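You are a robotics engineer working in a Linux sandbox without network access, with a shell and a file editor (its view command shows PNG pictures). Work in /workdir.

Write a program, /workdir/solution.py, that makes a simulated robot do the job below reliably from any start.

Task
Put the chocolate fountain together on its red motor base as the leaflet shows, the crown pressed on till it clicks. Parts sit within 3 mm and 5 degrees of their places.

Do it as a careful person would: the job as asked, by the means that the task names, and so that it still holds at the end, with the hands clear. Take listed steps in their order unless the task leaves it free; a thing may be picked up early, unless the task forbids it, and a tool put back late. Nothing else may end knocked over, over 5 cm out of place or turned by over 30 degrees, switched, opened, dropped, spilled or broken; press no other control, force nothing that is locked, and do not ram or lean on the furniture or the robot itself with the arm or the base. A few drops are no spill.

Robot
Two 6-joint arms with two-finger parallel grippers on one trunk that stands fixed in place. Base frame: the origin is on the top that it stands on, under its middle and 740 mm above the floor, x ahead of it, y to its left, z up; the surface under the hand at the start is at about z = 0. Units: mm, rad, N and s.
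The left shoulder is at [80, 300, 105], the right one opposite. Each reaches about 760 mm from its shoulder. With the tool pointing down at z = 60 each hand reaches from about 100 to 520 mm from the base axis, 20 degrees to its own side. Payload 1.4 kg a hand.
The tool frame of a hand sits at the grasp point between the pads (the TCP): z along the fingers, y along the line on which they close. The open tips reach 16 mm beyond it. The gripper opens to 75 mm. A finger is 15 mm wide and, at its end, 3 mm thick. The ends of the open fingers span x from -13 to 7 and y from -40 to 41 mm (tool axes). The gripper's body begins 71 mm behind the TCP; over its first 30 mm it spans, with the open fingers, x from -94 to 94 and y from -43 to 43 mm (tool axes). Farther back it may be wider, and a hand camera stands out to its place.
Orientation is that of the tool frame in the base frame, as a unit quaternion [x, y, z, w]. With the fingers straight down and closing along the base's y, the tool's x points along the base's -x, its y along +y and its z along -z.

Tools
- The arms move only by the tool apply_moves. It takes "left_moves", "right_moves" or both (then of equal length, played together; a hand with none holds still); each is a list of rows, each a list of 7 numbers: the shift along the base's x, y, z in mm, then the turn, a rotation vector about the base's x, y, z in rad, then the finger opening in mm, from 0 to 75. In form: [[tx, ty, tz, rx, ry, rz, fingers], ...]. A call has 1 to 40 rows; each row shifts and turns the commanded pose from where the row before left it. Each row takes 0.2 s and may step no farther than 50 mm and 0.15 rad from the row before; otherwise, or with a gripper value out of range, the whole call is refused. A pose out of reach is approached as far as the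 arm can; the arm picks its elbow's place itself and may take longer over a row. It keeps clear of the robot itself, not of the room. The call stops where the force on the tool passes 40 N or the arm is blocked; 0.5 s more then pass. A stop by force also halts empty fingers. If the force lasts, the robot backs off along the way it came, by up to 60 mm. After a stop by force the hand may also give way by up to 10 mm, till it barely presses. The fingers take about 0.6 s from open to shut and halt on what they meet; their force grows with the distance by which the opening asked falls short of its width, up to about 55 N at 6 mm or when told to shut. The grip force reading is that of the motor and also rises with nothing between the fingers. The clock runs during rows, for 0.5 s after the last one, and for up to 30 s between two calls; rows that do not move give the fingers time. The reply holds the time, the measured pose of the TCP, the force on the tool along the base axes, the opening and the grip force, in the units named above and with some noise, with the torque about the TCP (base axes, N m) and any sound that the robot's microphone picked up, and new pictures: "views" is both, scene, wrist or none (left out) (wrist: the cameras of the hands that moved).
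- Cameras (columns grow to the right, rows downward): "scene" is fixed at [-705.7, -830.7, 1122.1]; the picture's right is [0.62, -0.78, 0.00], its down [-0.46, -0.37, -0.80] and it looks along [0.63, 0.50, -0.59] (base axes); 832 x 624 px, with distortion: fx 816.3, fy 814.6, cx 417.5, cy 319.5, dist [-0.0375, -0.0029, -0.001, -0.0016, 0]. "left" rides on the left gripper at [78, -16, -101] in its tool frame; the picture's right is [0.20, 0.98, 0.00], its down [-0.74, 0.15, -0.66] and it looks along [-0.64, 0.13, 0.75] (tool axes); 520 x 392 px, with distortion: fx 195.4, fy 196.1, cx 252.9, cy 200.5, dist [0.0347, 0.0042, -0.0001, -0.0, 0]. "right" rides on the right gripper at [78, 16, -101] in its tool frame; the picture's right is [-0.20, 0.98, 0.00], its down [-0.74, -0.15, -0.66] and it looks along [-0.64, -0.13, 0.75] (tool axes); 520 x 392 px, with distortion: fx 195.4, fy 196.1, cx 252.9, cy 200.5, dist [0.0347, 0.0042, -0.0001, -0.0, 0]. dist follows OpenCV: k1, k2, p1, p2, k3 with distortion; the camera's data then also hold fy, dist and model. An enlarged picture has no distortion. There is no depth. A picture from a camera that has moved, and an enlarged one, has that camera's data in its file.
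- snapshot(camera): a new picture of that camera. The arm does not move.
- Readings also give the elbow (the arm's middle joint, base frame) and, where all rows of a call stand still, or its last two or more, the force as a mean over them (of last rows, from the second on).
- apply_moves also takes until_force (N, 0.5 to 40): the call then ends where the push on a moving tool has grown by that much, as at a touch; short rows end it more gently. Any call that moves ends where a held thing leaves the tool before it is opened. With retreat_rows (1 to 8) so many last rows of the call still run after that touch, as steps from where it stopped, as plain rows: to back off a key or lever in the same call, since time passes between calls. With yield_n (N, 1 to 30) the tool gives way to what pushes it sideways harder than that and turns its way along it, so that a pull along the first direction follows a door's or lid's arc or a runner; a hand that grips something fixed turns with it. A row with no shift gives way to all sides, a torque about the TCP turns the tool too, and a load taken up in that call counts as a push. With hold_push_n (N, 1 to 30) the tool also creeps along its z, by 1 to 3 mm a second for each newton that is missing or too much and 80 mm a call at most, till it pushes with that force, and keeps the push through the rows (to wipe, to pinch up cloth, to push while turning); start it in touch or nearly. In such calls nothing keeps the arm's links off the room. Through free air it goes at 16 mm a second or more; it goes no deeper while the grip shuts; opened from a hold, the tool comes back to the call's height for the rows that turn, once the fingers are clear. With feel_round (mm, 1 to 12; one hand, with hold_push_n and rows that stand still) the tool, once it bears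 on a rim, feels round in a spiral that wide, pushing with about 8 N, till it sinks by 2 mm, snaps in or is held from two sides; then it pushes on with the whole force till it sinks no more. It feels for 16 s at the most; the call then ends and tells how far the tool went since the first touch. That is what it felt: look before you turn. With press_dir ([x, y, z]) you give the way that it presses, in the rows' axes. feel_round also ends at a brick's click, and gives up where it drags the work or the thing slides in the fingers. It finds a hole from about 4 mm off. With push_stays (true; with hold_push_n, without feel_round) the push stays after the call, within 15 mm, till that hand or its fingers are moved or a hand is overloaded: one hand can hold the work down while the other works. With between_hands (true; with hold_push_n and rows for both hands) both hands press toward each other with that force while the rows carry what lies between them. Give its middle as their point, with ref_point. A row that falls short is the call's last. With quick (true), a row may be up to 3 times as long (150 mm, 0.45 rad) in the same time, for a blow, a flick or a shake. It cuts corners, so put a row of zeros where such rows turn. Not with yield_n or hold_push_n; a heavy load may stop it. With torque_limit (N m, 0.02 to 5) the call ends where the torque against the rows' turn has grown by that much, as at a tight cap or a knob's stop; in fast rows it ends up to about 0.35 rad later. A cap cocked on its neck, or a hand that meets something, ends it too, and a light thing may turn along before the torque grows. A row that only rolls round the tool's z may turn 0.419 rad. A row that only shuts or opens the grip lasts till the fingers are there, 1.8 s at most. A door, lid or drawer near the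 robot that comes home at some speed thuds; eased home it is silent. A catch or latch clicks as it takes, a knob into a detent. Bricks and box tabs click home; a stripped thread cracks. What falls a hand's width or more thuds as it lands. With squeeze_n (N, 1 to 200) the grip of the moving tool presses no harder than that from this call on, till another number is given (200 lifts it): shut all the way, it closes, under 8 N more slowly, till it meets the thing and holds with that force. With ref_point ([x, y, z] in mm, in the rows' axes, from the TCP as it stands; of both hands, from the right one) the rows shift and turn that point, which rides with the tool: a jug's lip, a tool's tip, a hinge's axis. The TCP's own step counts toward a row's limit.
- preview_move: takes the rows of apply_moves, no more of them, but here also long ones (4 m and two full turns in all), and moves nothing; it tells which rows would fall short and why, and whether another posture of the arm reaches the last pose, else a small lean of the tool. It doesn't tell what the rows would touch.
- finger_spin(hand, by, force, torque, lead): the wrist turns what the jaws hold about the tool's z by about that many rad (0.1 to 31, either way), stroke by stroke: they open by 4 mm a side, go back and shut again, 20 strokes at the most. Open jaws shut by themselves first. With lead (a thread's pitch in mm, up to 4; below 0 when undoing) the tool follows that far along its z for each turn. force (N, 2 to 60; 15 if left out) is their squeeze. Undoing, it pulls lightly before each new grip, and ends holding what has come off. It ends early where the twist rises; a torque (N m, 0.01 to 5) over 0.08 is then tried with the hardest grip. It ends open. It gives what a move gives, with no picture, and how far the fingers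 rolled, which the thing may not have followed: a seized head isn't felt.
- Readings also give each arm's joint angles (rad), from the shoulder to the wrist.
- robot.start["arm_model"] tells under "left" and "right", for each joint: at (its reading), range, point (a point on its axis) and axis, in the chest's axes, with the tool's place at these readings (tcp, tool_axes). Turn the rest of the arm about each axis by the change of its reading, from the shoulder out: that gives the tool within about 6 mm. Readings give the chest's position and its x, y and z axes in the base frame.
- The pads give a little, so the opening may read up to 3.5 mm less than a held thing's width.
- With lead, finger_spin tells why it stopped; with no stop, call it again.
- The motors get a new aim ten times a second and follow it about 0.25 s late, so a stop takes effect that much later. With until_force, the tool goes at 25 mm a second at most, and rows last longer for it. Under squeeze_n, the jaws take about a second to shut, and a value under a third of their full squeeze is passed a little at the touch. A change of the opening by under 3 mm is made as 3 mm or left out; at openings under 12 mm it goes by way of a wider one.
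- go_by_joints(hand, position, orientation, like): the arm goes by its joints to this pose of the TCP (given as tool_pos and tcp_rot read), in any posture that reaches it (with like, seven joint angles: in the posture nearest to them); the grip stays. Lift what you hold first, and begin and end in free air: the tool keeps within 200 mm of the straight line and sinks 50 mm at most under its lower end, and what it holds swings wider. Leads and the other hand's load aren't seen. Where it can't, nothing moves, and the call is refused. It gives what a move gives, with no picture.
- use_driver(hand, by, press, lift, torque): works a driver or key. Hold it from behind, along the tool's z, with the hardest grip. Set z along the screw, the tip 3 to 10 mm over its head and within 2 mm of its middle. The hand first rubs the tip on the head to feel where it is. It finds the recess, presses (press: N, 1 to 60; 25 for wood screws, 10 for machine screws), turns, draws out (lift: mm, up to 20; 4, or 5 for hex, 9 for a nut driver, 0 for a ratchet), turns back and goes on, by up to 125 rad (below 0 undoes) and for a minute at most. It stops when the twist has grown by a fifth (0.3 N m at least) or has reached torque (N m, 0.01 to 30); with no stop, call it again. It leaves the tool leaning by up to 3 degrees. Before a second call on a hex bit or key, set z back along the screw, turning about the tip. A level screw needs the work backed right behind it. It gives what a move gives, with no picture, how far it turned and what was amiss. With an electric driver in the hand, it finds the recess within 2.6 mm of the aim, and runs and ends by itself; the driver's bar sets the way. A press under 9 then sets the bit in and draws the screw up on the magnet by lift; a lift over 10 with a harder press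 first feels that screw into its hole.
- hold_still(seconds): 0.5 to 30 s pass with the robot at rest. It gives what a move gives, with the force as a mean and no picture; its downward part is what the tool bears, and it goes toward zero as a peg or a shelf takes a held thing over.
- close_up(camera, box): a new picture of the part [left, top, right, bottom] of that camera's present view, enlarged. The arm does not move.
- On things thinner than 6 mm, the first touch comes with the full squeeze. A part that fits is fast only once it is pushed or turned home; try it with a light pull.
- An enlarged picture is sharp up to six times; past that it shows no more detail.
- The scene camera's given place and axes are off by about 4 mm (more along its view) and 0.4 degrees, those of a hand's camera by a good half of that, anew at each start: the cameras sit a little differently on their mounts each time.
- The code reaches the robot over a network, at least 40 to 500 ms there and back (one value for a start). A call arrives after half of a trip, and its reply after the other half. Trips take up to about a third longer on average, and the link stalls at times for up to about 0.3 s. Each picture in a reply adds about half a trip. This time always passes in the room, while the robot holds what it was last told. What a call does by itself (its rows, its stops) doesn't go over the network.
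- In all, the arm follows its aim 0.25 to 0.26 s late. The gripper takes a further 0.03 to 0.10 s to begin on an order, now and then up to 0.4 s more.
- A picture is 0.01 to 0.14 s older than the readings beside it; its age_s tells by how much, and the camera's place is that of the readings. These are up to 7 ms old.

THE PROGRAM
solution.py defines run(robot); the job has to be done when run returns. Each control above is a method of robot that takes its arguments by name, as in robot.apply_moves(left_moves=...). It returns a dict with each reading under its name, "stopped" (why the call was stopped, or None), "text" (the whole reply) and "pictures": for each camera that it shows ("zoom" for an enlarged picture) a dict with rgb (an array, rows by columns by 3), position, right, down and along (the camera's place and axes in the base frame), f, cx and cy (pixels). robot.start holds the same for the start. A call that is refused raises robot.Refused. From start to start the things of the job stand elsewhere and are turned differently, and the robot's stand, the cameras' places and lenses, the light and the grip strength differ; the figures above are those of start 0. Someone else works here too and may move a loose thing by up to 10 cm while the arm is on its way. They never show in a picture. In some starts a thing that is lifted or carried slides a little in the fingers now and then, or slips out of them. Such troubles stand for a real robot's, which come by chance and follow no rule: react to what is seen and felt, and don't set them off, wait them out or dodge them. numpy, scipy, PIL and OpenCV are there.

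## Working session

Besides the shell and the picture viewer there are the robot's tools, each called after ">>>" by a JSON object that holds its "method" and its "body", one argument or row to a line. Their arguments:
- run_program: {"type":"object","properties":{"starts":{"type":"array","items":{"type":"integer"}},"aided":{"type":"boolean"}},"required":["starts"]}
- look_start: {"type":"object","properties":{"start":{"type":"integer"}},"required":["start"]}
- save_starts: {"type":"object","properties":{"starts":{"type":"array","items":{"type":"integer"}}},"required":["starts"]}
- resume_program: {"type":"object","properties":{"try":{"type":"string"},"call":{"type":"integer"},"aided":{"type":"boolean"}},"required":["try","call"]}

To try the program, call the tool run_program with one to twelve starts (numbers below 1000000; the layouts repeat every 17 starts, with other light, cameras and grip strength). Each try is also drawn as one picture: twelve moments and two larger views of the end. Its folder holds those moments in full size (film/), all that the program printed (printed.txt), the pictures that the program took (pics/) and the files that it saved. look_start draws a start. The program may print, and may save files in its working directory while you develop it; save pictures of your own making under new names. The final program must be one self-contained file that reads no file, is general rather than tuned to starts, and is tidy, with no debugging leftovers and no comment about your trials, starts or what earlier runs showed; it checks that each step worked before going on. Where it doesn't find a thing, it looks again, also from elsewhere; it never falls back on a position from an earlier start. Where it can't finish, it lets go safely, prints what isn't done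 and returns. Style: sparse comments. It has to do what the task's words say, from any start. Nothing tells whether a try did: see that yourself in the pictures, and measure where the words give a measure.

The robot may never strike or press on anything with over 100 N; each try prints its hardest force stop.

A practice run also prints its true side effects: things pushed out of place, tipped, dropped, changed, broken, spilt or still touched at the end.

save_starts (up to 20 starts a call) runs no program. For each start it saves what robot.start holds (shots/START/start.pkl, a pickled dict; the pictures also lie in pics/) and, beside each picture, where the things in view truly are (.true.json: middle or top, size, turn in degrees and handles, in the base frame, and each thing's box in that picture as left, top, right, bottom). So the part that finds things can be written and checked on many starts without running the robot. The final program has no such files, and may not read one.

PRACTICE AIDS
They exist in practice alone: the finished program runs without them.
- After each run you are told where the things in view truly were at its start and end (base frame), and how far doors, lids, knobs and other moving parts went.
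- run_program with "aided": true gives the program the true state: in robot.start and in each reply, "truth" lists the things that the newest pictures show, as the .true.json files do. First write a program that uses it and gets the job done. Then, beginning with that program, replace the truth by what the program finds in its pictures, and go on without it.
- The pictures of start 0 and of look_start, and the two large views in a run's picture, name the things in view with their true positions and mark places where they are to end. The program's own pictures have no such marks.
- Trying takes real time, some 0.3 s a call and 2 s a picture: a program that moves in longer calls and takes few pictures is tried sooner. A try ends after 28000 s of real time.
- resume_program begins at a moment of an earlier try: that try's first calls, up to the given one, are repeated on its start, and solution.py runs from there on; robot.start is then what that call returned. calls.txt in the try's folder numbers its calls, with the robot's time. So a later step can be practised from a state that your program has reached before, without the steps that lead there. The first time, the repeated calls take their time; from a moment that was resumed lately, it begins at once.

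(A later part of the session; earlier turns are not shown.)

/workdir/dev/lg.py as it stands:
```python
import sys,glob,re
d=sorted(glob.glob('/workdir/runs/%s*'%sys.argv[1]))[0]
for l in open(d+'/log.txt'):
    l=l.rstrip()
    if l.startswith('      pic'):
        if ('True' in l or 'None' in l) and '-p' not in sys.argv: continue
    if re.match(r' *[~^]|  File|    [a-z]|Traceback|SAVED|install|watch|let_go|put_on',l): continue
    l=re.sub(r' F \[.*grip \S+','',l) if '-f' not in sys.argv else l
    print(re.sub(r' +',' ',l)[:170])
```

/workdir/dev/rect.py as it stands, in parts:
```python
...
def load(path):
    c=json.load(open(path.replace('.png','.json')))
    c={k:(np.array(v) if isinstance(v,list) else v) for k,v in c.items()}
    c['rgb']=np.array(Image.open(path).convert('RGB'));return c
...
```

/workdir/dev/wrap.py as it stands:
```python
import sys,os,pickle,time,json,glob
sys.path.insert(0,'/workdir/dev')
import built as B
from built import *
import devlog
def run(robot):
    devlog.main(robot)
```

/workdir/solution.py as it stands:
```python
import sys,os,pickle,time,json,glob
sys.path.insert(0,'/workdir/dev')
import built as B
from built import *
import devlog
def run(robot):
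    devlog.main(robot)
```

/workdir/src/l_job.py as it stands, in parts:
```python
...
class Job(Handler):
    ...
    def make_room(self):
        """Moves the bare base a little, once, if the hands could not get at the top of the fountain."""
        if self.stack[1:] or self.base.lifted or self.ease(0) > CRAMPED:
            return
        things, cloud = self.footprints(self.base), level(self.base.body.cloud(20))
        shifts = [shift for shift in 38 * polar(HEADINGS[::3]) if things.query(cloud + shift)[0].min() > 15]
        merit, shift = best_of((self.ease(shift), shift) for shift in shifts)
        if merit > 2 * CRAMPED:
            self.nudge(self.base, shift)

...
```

>>> {"method": "run_program", "body": {
  "starts": [95,96],
  "aided": true
}}

```text
start 95: the program ran to its end; ended at 278 s after 114 calls; force stops 0; side effects: none; picture: runs/053_start95/film.png
truly, at the start (base frame, mm): fountain motor base middle [209.0, 227.0, 51.0], turned -77.0 degrees; fountain basin middle [243.0, 477.0, 19.0], turned -93.0 degrees; fountain tower middle [175.0, -124.0, 77.0], turned -3.0 degrees; large fountain tier middle [428.0, 160.0, 17.0], turned 7.0 degrees; medium fountain tier middle [292.0, -92.0, 17.0], turned 94.0 degrees; small fountain tier middle [478.0, -29.0, 17.0], turned 109.0 degrees; fountain auger middle [392.0, 364.0, 11.0], turned -2.0 degrees; fountain crown middle [438.0, -179.0, 10.0], turned 62.0 degrees; black filter foam middle [425.0, -285.0, 45.0], turned -90.0 degrees; blue filter foam middle [425.0, -375.0, 45.0], turned -90.0 degrees; filter grid middle [285.0, -311.0, 50.0], turned -90.0 degrees; filter grid middle [285.0, -266.0, 50.0], turned -90.0 degrees; filter impeller middle [285.0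, -359.0, 27.0], turned -90.0 degrees; drip stand middle [285.0, -315.0, 13.0], turned -90.0 degrees; carbon cartridge middle [425.0, -460.0, 45.0], turned -90.0 degrees; chocolate fountain leaflet middle [636.0, 291.0, 133.0], turned -89.0 degrees
truly, at the end (base frame, mm): fountain motor base middle [200.0, 198.0, 51.0], turned -77.0 degrees; fountain basin middle [200.0, 199.0, 85.0], turned -151.0 degrees; fountain tower middle [175.0, -124.0, 77.0], turned -3.0 degrees; large fountain tier middle [428.0, 160.0, 17.0], turned 7.0 degrees; medium fountain tier middle [292.0, -92.0, 17.0], turned 94.0 degrees; small fountain tier middle [478.0, -29.0, 17.0], turned 109.0 degrees; fountain auger middle [392.0, 364.0, 11.0], turned -2.0 degrees; fountain crown middle [438.0, -179.0, 10.0], turned 62.0 degrees; filter case middle [285.0, -540.0, 60.0], turned -90.0 degrees; filter impeller middle [285.0, -359.0, 27.0], turned -90.0 degrees; filter grid middle [285.0, -311.0, 50.0], turned -90.0 degrees; carbon cartridge middle [425.0, -460.0, 45.0], turned -90.0 degrees; filter grid middle [285.0, -266.0, 50.0], turned -90.0 degrees; blue filter foam middle [425.0, -375.0, 45.0], turned -90.0 degrees; drip stand middle [285.0, -315.0, 13.0], turned -90.0 degrees; black filter foam middle [425.0, -285.0, 45.0], turned -90.0 degrees
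DONE

start 96: the program ran to its end; ended at 210 s after 89 calls; force stops 0; side effects: none; picture: runs/053_start96/film.png
truly, at the start (base frame, mm): fountain motor base middle [229.0, 237.0, 51.0], turned -37.0 degrees; fountain basin middle [157.0, 478.0, 19.0], turned -122.0 degrees; fountain tower middle [417.0, 96.0, 77.0], turned -101.0 degrees; large fountain tier middle [249.0, 49.0, 17.0], turned -93.0 degrees; medium fountain tier middle [436.0, -14.0, 17.0], turned 64.0 degrees; small fountain tier middle [561.0, -205.0, 17.0], turned 123.0 degrees; fountain auger middle [374.0, 497.0, 11.0], turned 20.0 degrees; fountain crown middle [407.0, 190.0, 10.0], turned -117.0 degrees; black filter foam middle [425.0, -285.0, 45.0], turned -90.0 degrees; blue filter foam middle [425.0, -375.0, 45.0], turned -90.0 degrees; filter grid middle [285.0, -311.0, 50.0], turned -90.0 degrees; filter grid middle [285.0, -266.0, 50.0], turned -90.0 degrees; filter impeller middle [285.0, -359.0, 27.0], turned -90.0 degrees; drip stand middle [285.0, -315.0, 13.0], turned -90.0 degrees; carbon cartridge middle [425.0, -460.0, 45.0], turned -90.0 degrees; chocolate fountain leaflet middle [633.0, 234.0, 133.0], turned -89.0 degrees
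truly, at the end (base frame, mm): fountain motor base middle [256.0, 240.0, 51.0], turned -37.0 degrees; fountain basin middle [257.0, 239.0, 85.0], turned 148.0 degrees; fountain tower middle [417.0, 96.0, 77.0], turned -101.0 degrees; large fountain tier middle [249.0, 49.0, 17.0], turned -93.0 degrees; medium fountain tier middle [436.0, -14.0, 17.0], turned 64.0 degrees; small fountain tier middle [561.0, -205.0, 17.0], turned 123.0 degrees; fountain auger middle [374.0, 497.0, 11.0], turned 20.0 degrees; fountain crown middle [407.0, 190.0, 10.0], turned -117.0 degrees; filter case middle [285.0, -540.0, 60.0], turned -90.0 degrees; filter impeller middle [285.0, -359.0, 27.0], turned -90.0 degrees; filter grid middle [285.0, -311.0, 50.0], turned -90.0 degrees; carbon cartridge middle [425.0, -460.0, 45.0], turned -90.0 degrees; blue filter foam middle [425.0, -375.0, 45.0], turned -90.0 degrees; filter grid middle [285.0, -266.0, 50.0], turned -90.0 degrees; drip stand middle [285.0, -315.0, 13.0], turned -90.0 degrees; black filter foam middle [425.0, -285.0, 45.0], turned -90.0 degrees
DONE
```

```bash
cd /workdir; python dev/lg.py 053_start95 | head -32; grep -h "^ease 0" runs/053*/log.txt
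```

```text
find call 2 t3
FOUND base [214. 232.] basin [246. 482.] tower [ 182. -122.] large [433. 165.] medium [299. -88.] small [485. -24.] auger [396. 371.] crown [ 446. -175.] call 21
ease 0 0.161063357512767
ease [38. 0. 0.] 0.8832266954918591
ease [32.9 19. 0. ] 0.6981819460325932
ease [19. 32.9 0. ] 0.299971585284422
ease [ 0. 38. 0.] 0.027931438988564136
ease [-19. 32.9 0. ] -9.0
ease [-32.9 19. 0. ] -9.0
ease [-38. 0. 0.] -9.0
ease [-32.9 -19. 0. ] -9.0
ease [-19. -32.9 0. ] 0.5222312980119199
ease [ -0. -38. 0.] 0.9308249618499255
ease [ 19. -32.9 0. ] 0.8315975774859097
ease [ 32.9 -19. 0. ] 0.8762025143004507
nudge base call 22 t165
take left basin 20 call 38 t193
 STOP 49 stopped in row 5 (left hand): the held thing left the tool; the commanded pose is now the measured one
 OPENING 49 25.1 0.0
NOTE TROUBLE the basin slipped in the fingers call 49
recover call 49 t210
search basin call 55 t217
NOTE basin [-0.1, -0.1, -0.1] call 61
find call 61 t233
take left basin 20 call 64 t246
 basin call88 h 111.9 err [-0.4 -1. ] lean 0.2 -> 101.0 [110.0, 149.0] 0
 basin call89 h 94.2 err [-0.5 -1.4] lean 0.2 -> -101.0 [93.0, 131.0] 0
 basin call95 h 94.4 err [-0.5 -1.2] lean 0.2 -> 88.0 [93.0, 131.0] 0
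 basin call99 h 90.9 err [-1.3 0.4] lean 0.5 -> 88.0 [89.0, 127.0] 0
 basin call100 h 81.3 err [-0.6 -0. ] lean 0.2 -> -88.0 [80.0, 118.0] 0
 basin call104 h 67.5 err [-0.2 0.3] lean 0.2 -> 0.0 [66.0, 104.0] 0
NOTE basin [1.2, -0.15, 0.26] call 112
ease 0 0.161063357512767
ease 0 0.3568116000303466
```

```bash
cd /workdir; sed -i 's/shifts = \[shift for shift in 38 \*/shifts = [shift for shift in 42 */' src/l_job.py; cp -r src dev/bak/src_053; for s in 052_start86 052_start87 052_start90 052_start91 052_start92 048_start66; do echo $s $(awk '/landed/{o=""} /^search|TROUBLE/{o=o" | "$0} END{print o}' runs/$s/log.txt | cut -c1-330); done; tail -1 runs/052_start86/calls.txt; grep -n "resume" dev/devlog.py; python - <<'EOF'
import json,glob
print([t for t in json.load(open(glob.glob('/workdir/shots/0/pics/*scene.true.json')[0])) if 'auger' in str(t)] or json.load(open(glob.glob('/workdir/shots/0/pics/*scene.true.json')[0])).keys())
EOF
```

```text
052_start86 | NOTE TROUBLE dropped call 197 | search large call 202 t667 | NOTE TROUBLE the large is nowhere to be seen call 250 | search large call 251 t1050 | NOTE TROUBLE the large is nowhere to be seen call 299 | search large call 300 t1371 | NOTE TROUBLE the large is nowhere to be seen call 348 | search large call 349 t1721 | NOTE TRO
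052_start87 | NOTE TROUBLE dropped call 37 | search basin call 43 t267 | NOTE TROUBLE the basin is nowhere to be seen call 91 | search basin call 91 t491 | NOTE TROUBLE the basin is nowhere to be seen call 139 | search basin call 139 t776 | NOTE TROUBLE the basin is nowhere to be seen call 187 | search basin call 187 t1119 | NOTE TROUBLE t
052_start90 | NOTE TROUBLE dropped call 271 | search large call 277 t910 | NOTE TROUBLE the large is nowhere to be seen call 327 | search large call 328 t1263 | NOTE TROUBLE the large is nowhere to be seen call 378 | search large call 379 t1558 | NOTE TROUBLE the large is nowhere to be seen call 429 | search large call 430 t1869 | NOTE TRO
052_start91 | NOTE TROUBLE dropped call 119 | search tower call 129 t521 | NOTE TROUBLE the tower is not where it should be call 147 | search tower call 149 t1020 | NOTE TROUBLE the tower is nowhere to be seen call 199 | search tower call 200 t2549 | NOTE TROUBLE the tower is nowhere to be seen call 248 | search tower call 249 t3660 | NOTE
052_start92 | NOTE TROUBLE dropped call 250 | search large call 256 t836 | NOTE TROUBLE the large is nowhere to be seen call 306 | search large call 307 t1235 | NOTE TROUBLE the large is nowhere to be seen call 357 | search large call 358 t1556 | NOTE TROUBLE the large is nowhere to be seen call 408 | search large call 409 t1898 | NOTE TRO
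048_start66 | NOTE TROUBLE dropped call 498 | search small call 504 t1310 | NOTE TROUBLE the small is nowhere to be seen call 552 | search small call 553 t1553 | NOTE TROUBLE the small is nowhere to be seen call 601 | search small call 602 t1821 | NOTE TROUBLE the small is nowhere to be seen call 650 | search small call 651 t2063 | NOTE TR
495 1551.6 s apply_moves
75:    if CFG.get('resume'):
76:        job,robot.n=pickle.load(open('/workdir/runs/'+CFG['resume'],'rb'));job.robot=robot
dict_keys(['time_s', 'things'])
```

```bash
cd /workdir; ls; ls src dev; wc -l src/*; cat dev/cfg.json; cat dev/cfg_std.json; cat dev/build.py
```

```text
__pycache__
dev
lay.py
mont.py
pics
runs
shots
solution.py
src
start0
dev:
__pycache__
at.py
b2.py
bak
build.py
built.py
bundle.py
c1.py
c2.py
c3.py
c4.py
c5.py
cfg.json
cfg_std.json
crop.py
d1.py
d2.py
d3.py
d4.py
d5.py
d6.py
d7.py
d8.py
dbg.py
dbg2.py
dbg3.py
devlog.py
dry.py
dryr.py
drys.py
ed.py
ends.py
err1.pkl
err1.py
err1.txt
err2.py
err3.py
exp_close.py
exp_finger.py
exp_fric.py
exp_gather.py
exp_peek.py
exp_press.py
exp_short.py
exp_state.py
exp_stiff.py
exp_survey.py
fake.py
fr1.py
fr2.py
fr3.py
inject.py
kin0.py
lg.py
load.py
mem.py
par.sh
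plot.py
raw1.py
reach.py
rect.py
rp.py
s1.py
s2.py
s3.py
s4.py
s5.py
s6.py
show.py
sm.py
sv.py
t1.py
t2.py
t3.py
t72.py
t93.py
tip1.py
tip2.py
tip3.py
util.py
v1.py
v2.py
v3.py
wrap.py
zone.py

src:
a_base.py
b_shapes.py
c_kin.py
d_vision.py
e_belief.py
f_arm.py
g_plan.py
h_bench.py
i_find.py
j_survey.py
k_handle.py
l_job.py
m_run.py
   98 src/a_base.py
  158 src/b_shapes.py
   65 src/c_kin.py
  178 src/d_vision.py
  134 src/e_belief.py
  155 src/f_arm.py
  151 src/g_plan.py
  122 src/h_bench.py
  125 src/i_find.py
  133 src/j_survey.py
  194 src/k_handle.py
  430 src/l_job.py
   11 src/m_run.py
 1954 total
{"wrap":["install","take","put_on","set_down","recover","search","find","nudge"],"attempts":7,"last":"basin","exec":"_e=B.Job.ease\ndef ease(s,x):\n v=_e(s,x);log('ease',x,v);return v if np.any(x) else 0\nB.Job.ease=ease"}
{"wrap":["install","take","put_on","set_down","recover","search","find"],"attempts":15}
import glob,sys,re
src=''.join(open(f).read().rstrip('\n')+'\n\n\n' for f in sorted(glob.glob('/workdir/src/[a-z]_*.py'))).rstrip('\n')+'\n'
open('/workdir/dev/built.py','w').write(src)
if len(sys.argv)>1 and sys.argv[1]=='final':
    src=re.sub(r'\n    def (trace|note|checkpoint)\(self, (\*a|tag)\):\n        pass\n','',src)
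    src=re.sub(r'\n *self\.(trace\(|checkpoint\(|note\("|note\(part\.name).*','',src)
    open('/workdir/solution.py','w').write(src)
else: open('/workdir/solution.py','w').write(open('/workdir/dev/wrap.py').read())
```

```bash
cd /workdir; cat src/a_base.py src/b_shapes.py src/c_kin.py
```

```text
"""Assembles the chocolate fountain: basin, tower, three tiers, auger, crown."""
import contextlib
import functools

import cv2
import numpy as np
from scipy.linalg import block_diag
from scipy.sparse.csgraph import dijkstra
from scipy.spatial import ConvexHull, KDTree
from scipy.spatial.transform import Rotation

EX, EY, UP = np.eye(3)
FLIP = np.diag([-1.0, 1.0, -1.0])
RNG = np.random.default_rng(0)
norm = np.linalg.norm
rad = np.radians


class Trouble(Exception):
    """A step did not work out."""


class OutOfReach(Trouble):
    """A hand cannot go where it should."""


class Lost(Trouble):
    """A part has to be looked for again."""

    def __init__(self, part):
        super().__init__("the %s is not where it should be" % part.name)
        self.part = part


def unit(v):
    return v / np.maximum(norm(v, axis=-1, keepdims=True), 1e-12)


def rot(w):
    w = np.asarray(w, float)
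    return Rotation.from_rotvec(w.reshape(-1, 3)).as_matrix().reshape(w.shape[:-1] + (3, 3))


def rotvec(R):
    return Rotation.from_matrix(R).as_rotvec()


def about(axis, angle):
    return rot(np.multiply.outer(angle, axis))


def apply(R, v):
    return np.einsum("...ij,...j->...i", R, v)


def swing(a, b):
    """Rotation vector of the shortest turn from direction a to direction b."""
    c = np.cross(a, b)
    return unit(c) * np.arctan2(norm(c, axis=-1), (a * b).sum(-1))[..., None]


def level(v):
    return np.asarray(v, float) * [1, 1, 0]


def bearing(v):
    return np.arctan2(v[..., 1], v[..., 0])


def polar(angle):
    return np.stack([np.cos(angle), np.sin(angle), np.zeros_like(angle)], -1)


def combinations(*values):
    return [grid.ravel() for grid in np.meshgrid(*values, indexing="ij")]


def best_of(options, size=2):
    """The option (merit, ...) with the highest merit."""
    return max(options, key=lambda option: option[0], default=(0,) + (None,) * (size - 1))


def batches(array, size):
    return np.split(array, range(size, len(array), size))


def shifted(point):
    """Turns a twist (shift, turn) about the origin into the same twist about a point."""
    A = np.eye(6)
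    A[:3, 3:] = np.cross(np.eye(3), point).T
    return A


def hand_rotation(heading, tilt):
    """Tool axes with the fingers leaning from straight down towards a heading."""
    return about(UP, heading) @ about(EY, -np.asarray(tilt)) @ FLIP


class Shape:
    """A turned part: its section as (radius, height), anticlockwise.
    A third entry marks a crisp edge (1), or the start of a ribbed stretch that has an outline only from afar (2)."""

    def __init__(self, *section):
        self.rz = np.array([v[:2] for v in section], float)
        self.crisp, self.ribbed = (np.array([v[2:] == (mark,) for v in section]) for mark in (1, 2))
        self.step = np.roll(self.rz, -1, 0) - self.rz
        self.normal = unit(self.step[:, ::-1] * [1, -1])
        self.radius, self.height = self.rz.max(0)

    @functools.cache
    def cloud(self, spacing):
        """Points all over the surface."""
        rings = []
        for start, step in zip(self.rz, self.step):
            for r, z in np.linspace(start, start + step, int(norm(step) / spacing) + 1, endpoint=False):
                if all(np.hypot(r - a, z - b) > spacing / 3 for a, b in rings):
                    rings.append((r, z))
        return np.vstack([r * polar(np.linspace(0, 2 * np.pi, int(7 * r / spacing) + 2)[1:]) + z * UP for r, z in rings])

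    def contour(self, rho, h, spacing):
        """Points, tangents and outward directions of the edges seen from (rho, 0, h)."""
        rows = []
        for i, (r, z) in enumerate(self.rz):
            before, after = self.normal[i - 1], self.normal[i]
            if self.ribbed[i] and spacing < 2.5:
                continue
            if r > 0:
                n = max(int(2 * np.pi * r / spacing), 12)
                phi = (np.arange(n) + 0.5) * 2 * np.pi / n
                f0, f1 = (m[0] * (rho * np.cos(phi) - r) + m[1] * (h - z) > 0 for m in (before, after))
                phi = phi[(f0 != f1) | (f0 & self.crisp[i])]
                rows.append(np.broadcast_arrays(r, z, phi, 0, 1, 0, *unit(before + after)))
            length = norm(self.step[i])
            if after[0] > 0.05 and length > 3:
                cos = (r - after[1] * (h - z) / after[0]) / rho
                if abs(cos) < 0.97:
                    n = max(int(length / spacing), 1)
                    rr, zz = (self.rz[i] + np.outer((np.arange(n) + 0.5) / n, self.step[i])).T
                    dr, dz = self.step[i] / length
                    for phi in (np.arccos(cos), -np.arccos(cos)):
                        rows.append(np.broadcast_arrays(rr, zz, phi, dr, 0, dz, *after))
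        r, z, phi, tr, tp, tz, nr, nz = np.hstack([np.array(row, float) for row in rows])
        c, s = np.cos(phi), np.sin(phi)
        return (np.c_[r * c, r * s, z], np.c_[tr * c - tp * s, tr * s + tp * c, tz], np.c_[nr * c, nr * s, nz])

    def blocks(self, X, D):
        """Which of the sight lines X + t D (0 < t < 1) meet the part."""
        (nr, nz), c = self.normal.T, (self.normal * self.rz).sum(1)
        dd, xd, xx = ((a[:, :2] * b[:, :2]).sum(1)[:, None] for a, b in ((D, D), (X, D), (X, X)))
        u, v = c - nz * X[:, 2:], -nz * D[:, 2:]
        A, B, C = nr ** 2 * dd - v * v, nr ** 2 * xd - u * v, nr ** 2 * xx - u * u
        root = np.sqrt(np.maximum(B * B - A * C, 0))
        hit = np.zeros(len(X), bool)
        for t in (-B + root, -B - root):
            t = t / np.where(np.abs(A) < 1e-9, 1e-9, A)
            r = np.sqrt(np.maximum(dd * t * t + 2 * xd * t + xx, 0)) - self.rz[:, 0]
            z = X[:, 2:] + t * D[:, 2:] - self.rz[:, 1]
            s = (r * self.step[:, 0] + z * self.step[:, 1]) / (self.step ** 2).sum(1)
            hit |= ((t > 0) & (t < 1) & (s >= 0) & (s <= 1) & (np.abs(r * nr + z * nz) < 0.02)).any(1)
        return hit


def tier_shape(bore, *dome):
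    return Shape(*dome, (bore + 2.5, 21.1, 1), (bore + 2.5, 33.05, 1), (bore, 33.05, 1), (bore, 18.55, 1),
                 (dome[-1][0] - 1, dome[-1][1] - 2), (dome[0][0] - 2, 0))


SHAPES = {
    "base": Shape((0, 0), (66, 0), (66, 3.2), (70, 3.2), (74, 11.5), (66, 62), (61.4, 66), (7.9, 66, 1), (7.9, 86.5),
                  (6.7, 88), (4, 88, 1), (4, 99.8), (2.6, 101), (0, 101)),
    "basin": Shape((8.6, 0, 1), (62, 0), (70.8, 5.2), (83.3, 32.5), (87, 35.4), (87, 36.1, 1), (81.4, 34.6, 1),
                   (70.5, 8.3, 1), (12.8, 2.1, 1), (12.8, 18.1, 1), (11.8, 19.1, 1), (8.6, 19.1, 1)),
    "tower": Shape((13.3, 0, 1), (24.5, 0, 1), (24.5, 61.7, 1), (22, 61.7), (22, 93.7, 1), (19.5, 93.7),
                   (19.5, 123.75, 1), (17, 123.75), (17, 154, 1), (13.3, 154, 1)),
    "large": tier_shape(22.5, (60, 0, 1), (58, 8.15, 1), (42, 17)),
    "medium": tier_shape(20, (49, 0, 1), (47.6, 6.2), (36.6, 17.6)),
    "small": tier_shape(17.5, (38, 0, 1), (36, 7.5), (29.8, 17.3)),
    "auger": Shape((4.8, 0, 1), (11.35, 0, 1), (11.35, 16, 1), (10.8, 16, 2), (10.8, 117, 2), (6, 124), (6, 160, 1),
                   (0, 160), (0, 14), (4.8, 14)),
    "crown": Shape((18.35, 0, 1), (20, 0, 1), (20, 19.8, 1), (17.3, 19.8, 1), (16.4, 18.9, 1), (16.4, 12.2),
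                   (8.1, 12.2, 1), (8.1, 9.6, 1), (17.5, 9.6), (17.5, 0.9, 1)),
}
# The parts that can lie on their side, and the height of their axis then.
SIDES = dict(auger=11.3, tower=23.5, crown=20)


class Body:
    """A part in space: the middle of its underside and the direction of its axis."""

    def __init__(self, name, foot, axis=UP):
        self.name, self.shape = name, SHAPES[name]
        self.foot, self.axis = np.array(foot, float), unit(np.array(axis, float))

    def at(self, height):
        return self.foot + height * self.axis

    @property
    def middle(self):
        return self.at(self.shape.height / 2)

    @property
    def lying(self):
        return abs(self.axis[2]) < 0.7

    def moved(self, R=np.eye(3), shift=0.0, pivot=0.0):
        return Body(self.name, R @ (self.foot - pivot) + pivot + shift, R @ self.axis)

    def frame(self, eye):
        side = unit(np.cross(self.axis, eye - self.foot + 1e-6))
        return np.array([np.cross(side, self.axis), side, self.axis])

    def cloud(self, spacing):
        return self.shape.cloud(spacing) @ self.frame(self.foot + [1, 2, 3]) + self.foot

    def contour(self, eye, spacing):
        F = self.frame(eye)
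        rho, _, h = F @ (eye - self.foot)
        points, tangents, outward = self.shape.contour(rho, h, spacing)
        return points @ F + self.foot, tangents @ F, outward @ F

    def blocks(self, X, eye):
        F = self.frame(eye)
        return self.shape.blocks((X - self.foot) @ F.T, (eye - X) @ F.T)


def resting(name, place, axis=UP):
    """A part on the table with its middle over a place: on an end or on its side, whichever is nearer the axis."""
    half = SHAPES[name].height / 2
    axis, height = (unit(level(axis)), SIDES[name]) if abs(axis[2]) < 0.7 else (np.sign(axis[2]) * UP, half)
    return Body(name, level(place) + height * UP - half * axis, axis)


class Hull:
    """A convex piece of the robot that may hide things."""

    def __init__(self, corners):
        self.planes = ConvexHull(corners).equations

    def blocks(self, X, eye):
        n, c = self.planes[:, :3], self.planes[:, 3]
        rate = (eye - X) @ n.T
        t = -(X @ n.T + c) / np.where(np.abs(rate) < 1e-9, 1e-9, rate)
        return np.where(rate < 0, t, 0).max(1, initial=0) < np.where(rate >= 0, t, 1).min(1, initial=1)


class Balls:
    def __init__(self, centres, radii):
        self.centres, self.radii = centres, radii

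    def blocks(self, X, eye):
        d, c = X - eye, self.centres - eye
        dd, dc, cc = (d * d).sum(1)[:, None], d @ c.T, (c * c).sum(1)
        t = np.clip(dc / dd, 0, 1)
        return ((cc - 2 * t * dc + t * t * dd < self.radii ** 2) & (cc > self.radii ** 2)).any(1)


class Chain:
    """Kinematics of one arm; angles count from upper arm upright, forearm ahead, fingers down."""
    UPPER = np.array([0, 0, 264.0])
    FORE = np.array([245.0, 0, 60])
    WRIST = np.array([0, 0, -74.0])
    TOOL = np.array([44.0, 0, 166.3])
    SHOULDER = np.array([20.0, 0, 105])
    ZERO = np.array([0, 0, 1, 1, 1, 0]) * np.pi / 2
    USED = [0, 1, 3, 4, 5, 6]

    def __init__(self, model):
        self.foot = level(model["point"][0])
        s = np.sign(model["axis"][0][2])
        self.sign = np.array([s, 1, 1, 1, -s, -s])
        ends = np.array([self.angles(e) for e in np.array(model["range"]).T])
        self.low, self.high = ends.min(0), ends.max(0)

    def angles(self, reading):
        return self.sign * (np.asarray(reading)[self.USED] - self.ZERO)

    def links(self, q):
        """Shoulder, elbow, wrist, roll centre, TCP and the tool's axes."""
        q = np.asarray(q)
        R = about(UP, q[..., 0])
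        points = [self.foot + R @ self.SHOULDER]
        for i, link in enumerate((self.UPPER, self.FORE, self.WRIST)):
            R = R @ about(EY, q[..., i + 1])
            points.append(points[-1] + R @ link)
        R = R @ about(EX, q[..., 4]) @ about(UP, q[..., 5]) @ FLIP
        return points + [points[-1] + R @ self.TOOL, R]

    def forward(self, q):
        return self.links(q)[-2:]

    def screws(self, q):
        """The twist that each joint gives the hand, and the lever of the hand's weight about it."""
        shoulder, elbow, wrist, centre, _, R = self.links(q)
        plane = about(UP, q[..., 0])
        pitch = plane[..., 1]
        side = (plane @ about(EY, q[..., 1:4].sum(-1)))[..., 0]
        axes = np.stack(np.broadcast_arrays(UP, pitch, pitch, pitch, side, -R[..., 2]), -2)
        points = np.stack(np.broadcast_arrays(self.foot, shoulder, elbow, wrist, centre, centre), -2)
        weight = (centre + 80 * R[..., 2])[..., None, :]
        lever = (np.cross(weight - points, -UP) * axes).sum(-1) / 1000
        return np.concatenate([np.cross(points, axes), axes], -1), lever

    def inverse(self, p, R):
        """Joint angles for TCP poses, and how far they stay from the joints' and the reach's limits."""
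        w = p - R @ self.TOOL - self.foot
        yaw = np.arctan2(w[..., 1], w[..., 0])
        M = about(UP, -yaw) @ R @ FLIP
        pitch = np.arctan2(M[..., 0, 2], M[..., 2, 2])
        out = np.hypot(w[..., 0], w[..., 1])
        x = out - self.SHOULDER[0] - self.WRIST[2] * np.sin(pitch)
        z = w[..., 2] - self.SHOULDER[2] - self.WRIST[2] * np.cos(pitch)
        a, b, d = norm(self.UPPER), norm(self.FORE), np.hypot(x, z)
        bend = np.arccos(np.clip((d * d - a * a - b * b) / (2 * a * b), -1, 1))
        q2 = np.arctan2(x, z) - np.arctan2(b * np.sin(bend), a + b * np.cos(bend))
        q3 = bend - np.arctan2(self.FORE[0], self.FORE[2])
        q = np.stack([yaw, q2, q3, pitch - q2 - q3, -np.arcsin(np.clip(M[..., 1, 2], -1, 1)),
                      np.arctan2(M[..., 1, 0], M[..., 1, 1])], -1)
        room = np.minimum(q - self.low, self.high - q).min(-1)
        return q, np.minimum.reduce([room, (bend - 0.4) / 2, (out - 60) / 200])
```

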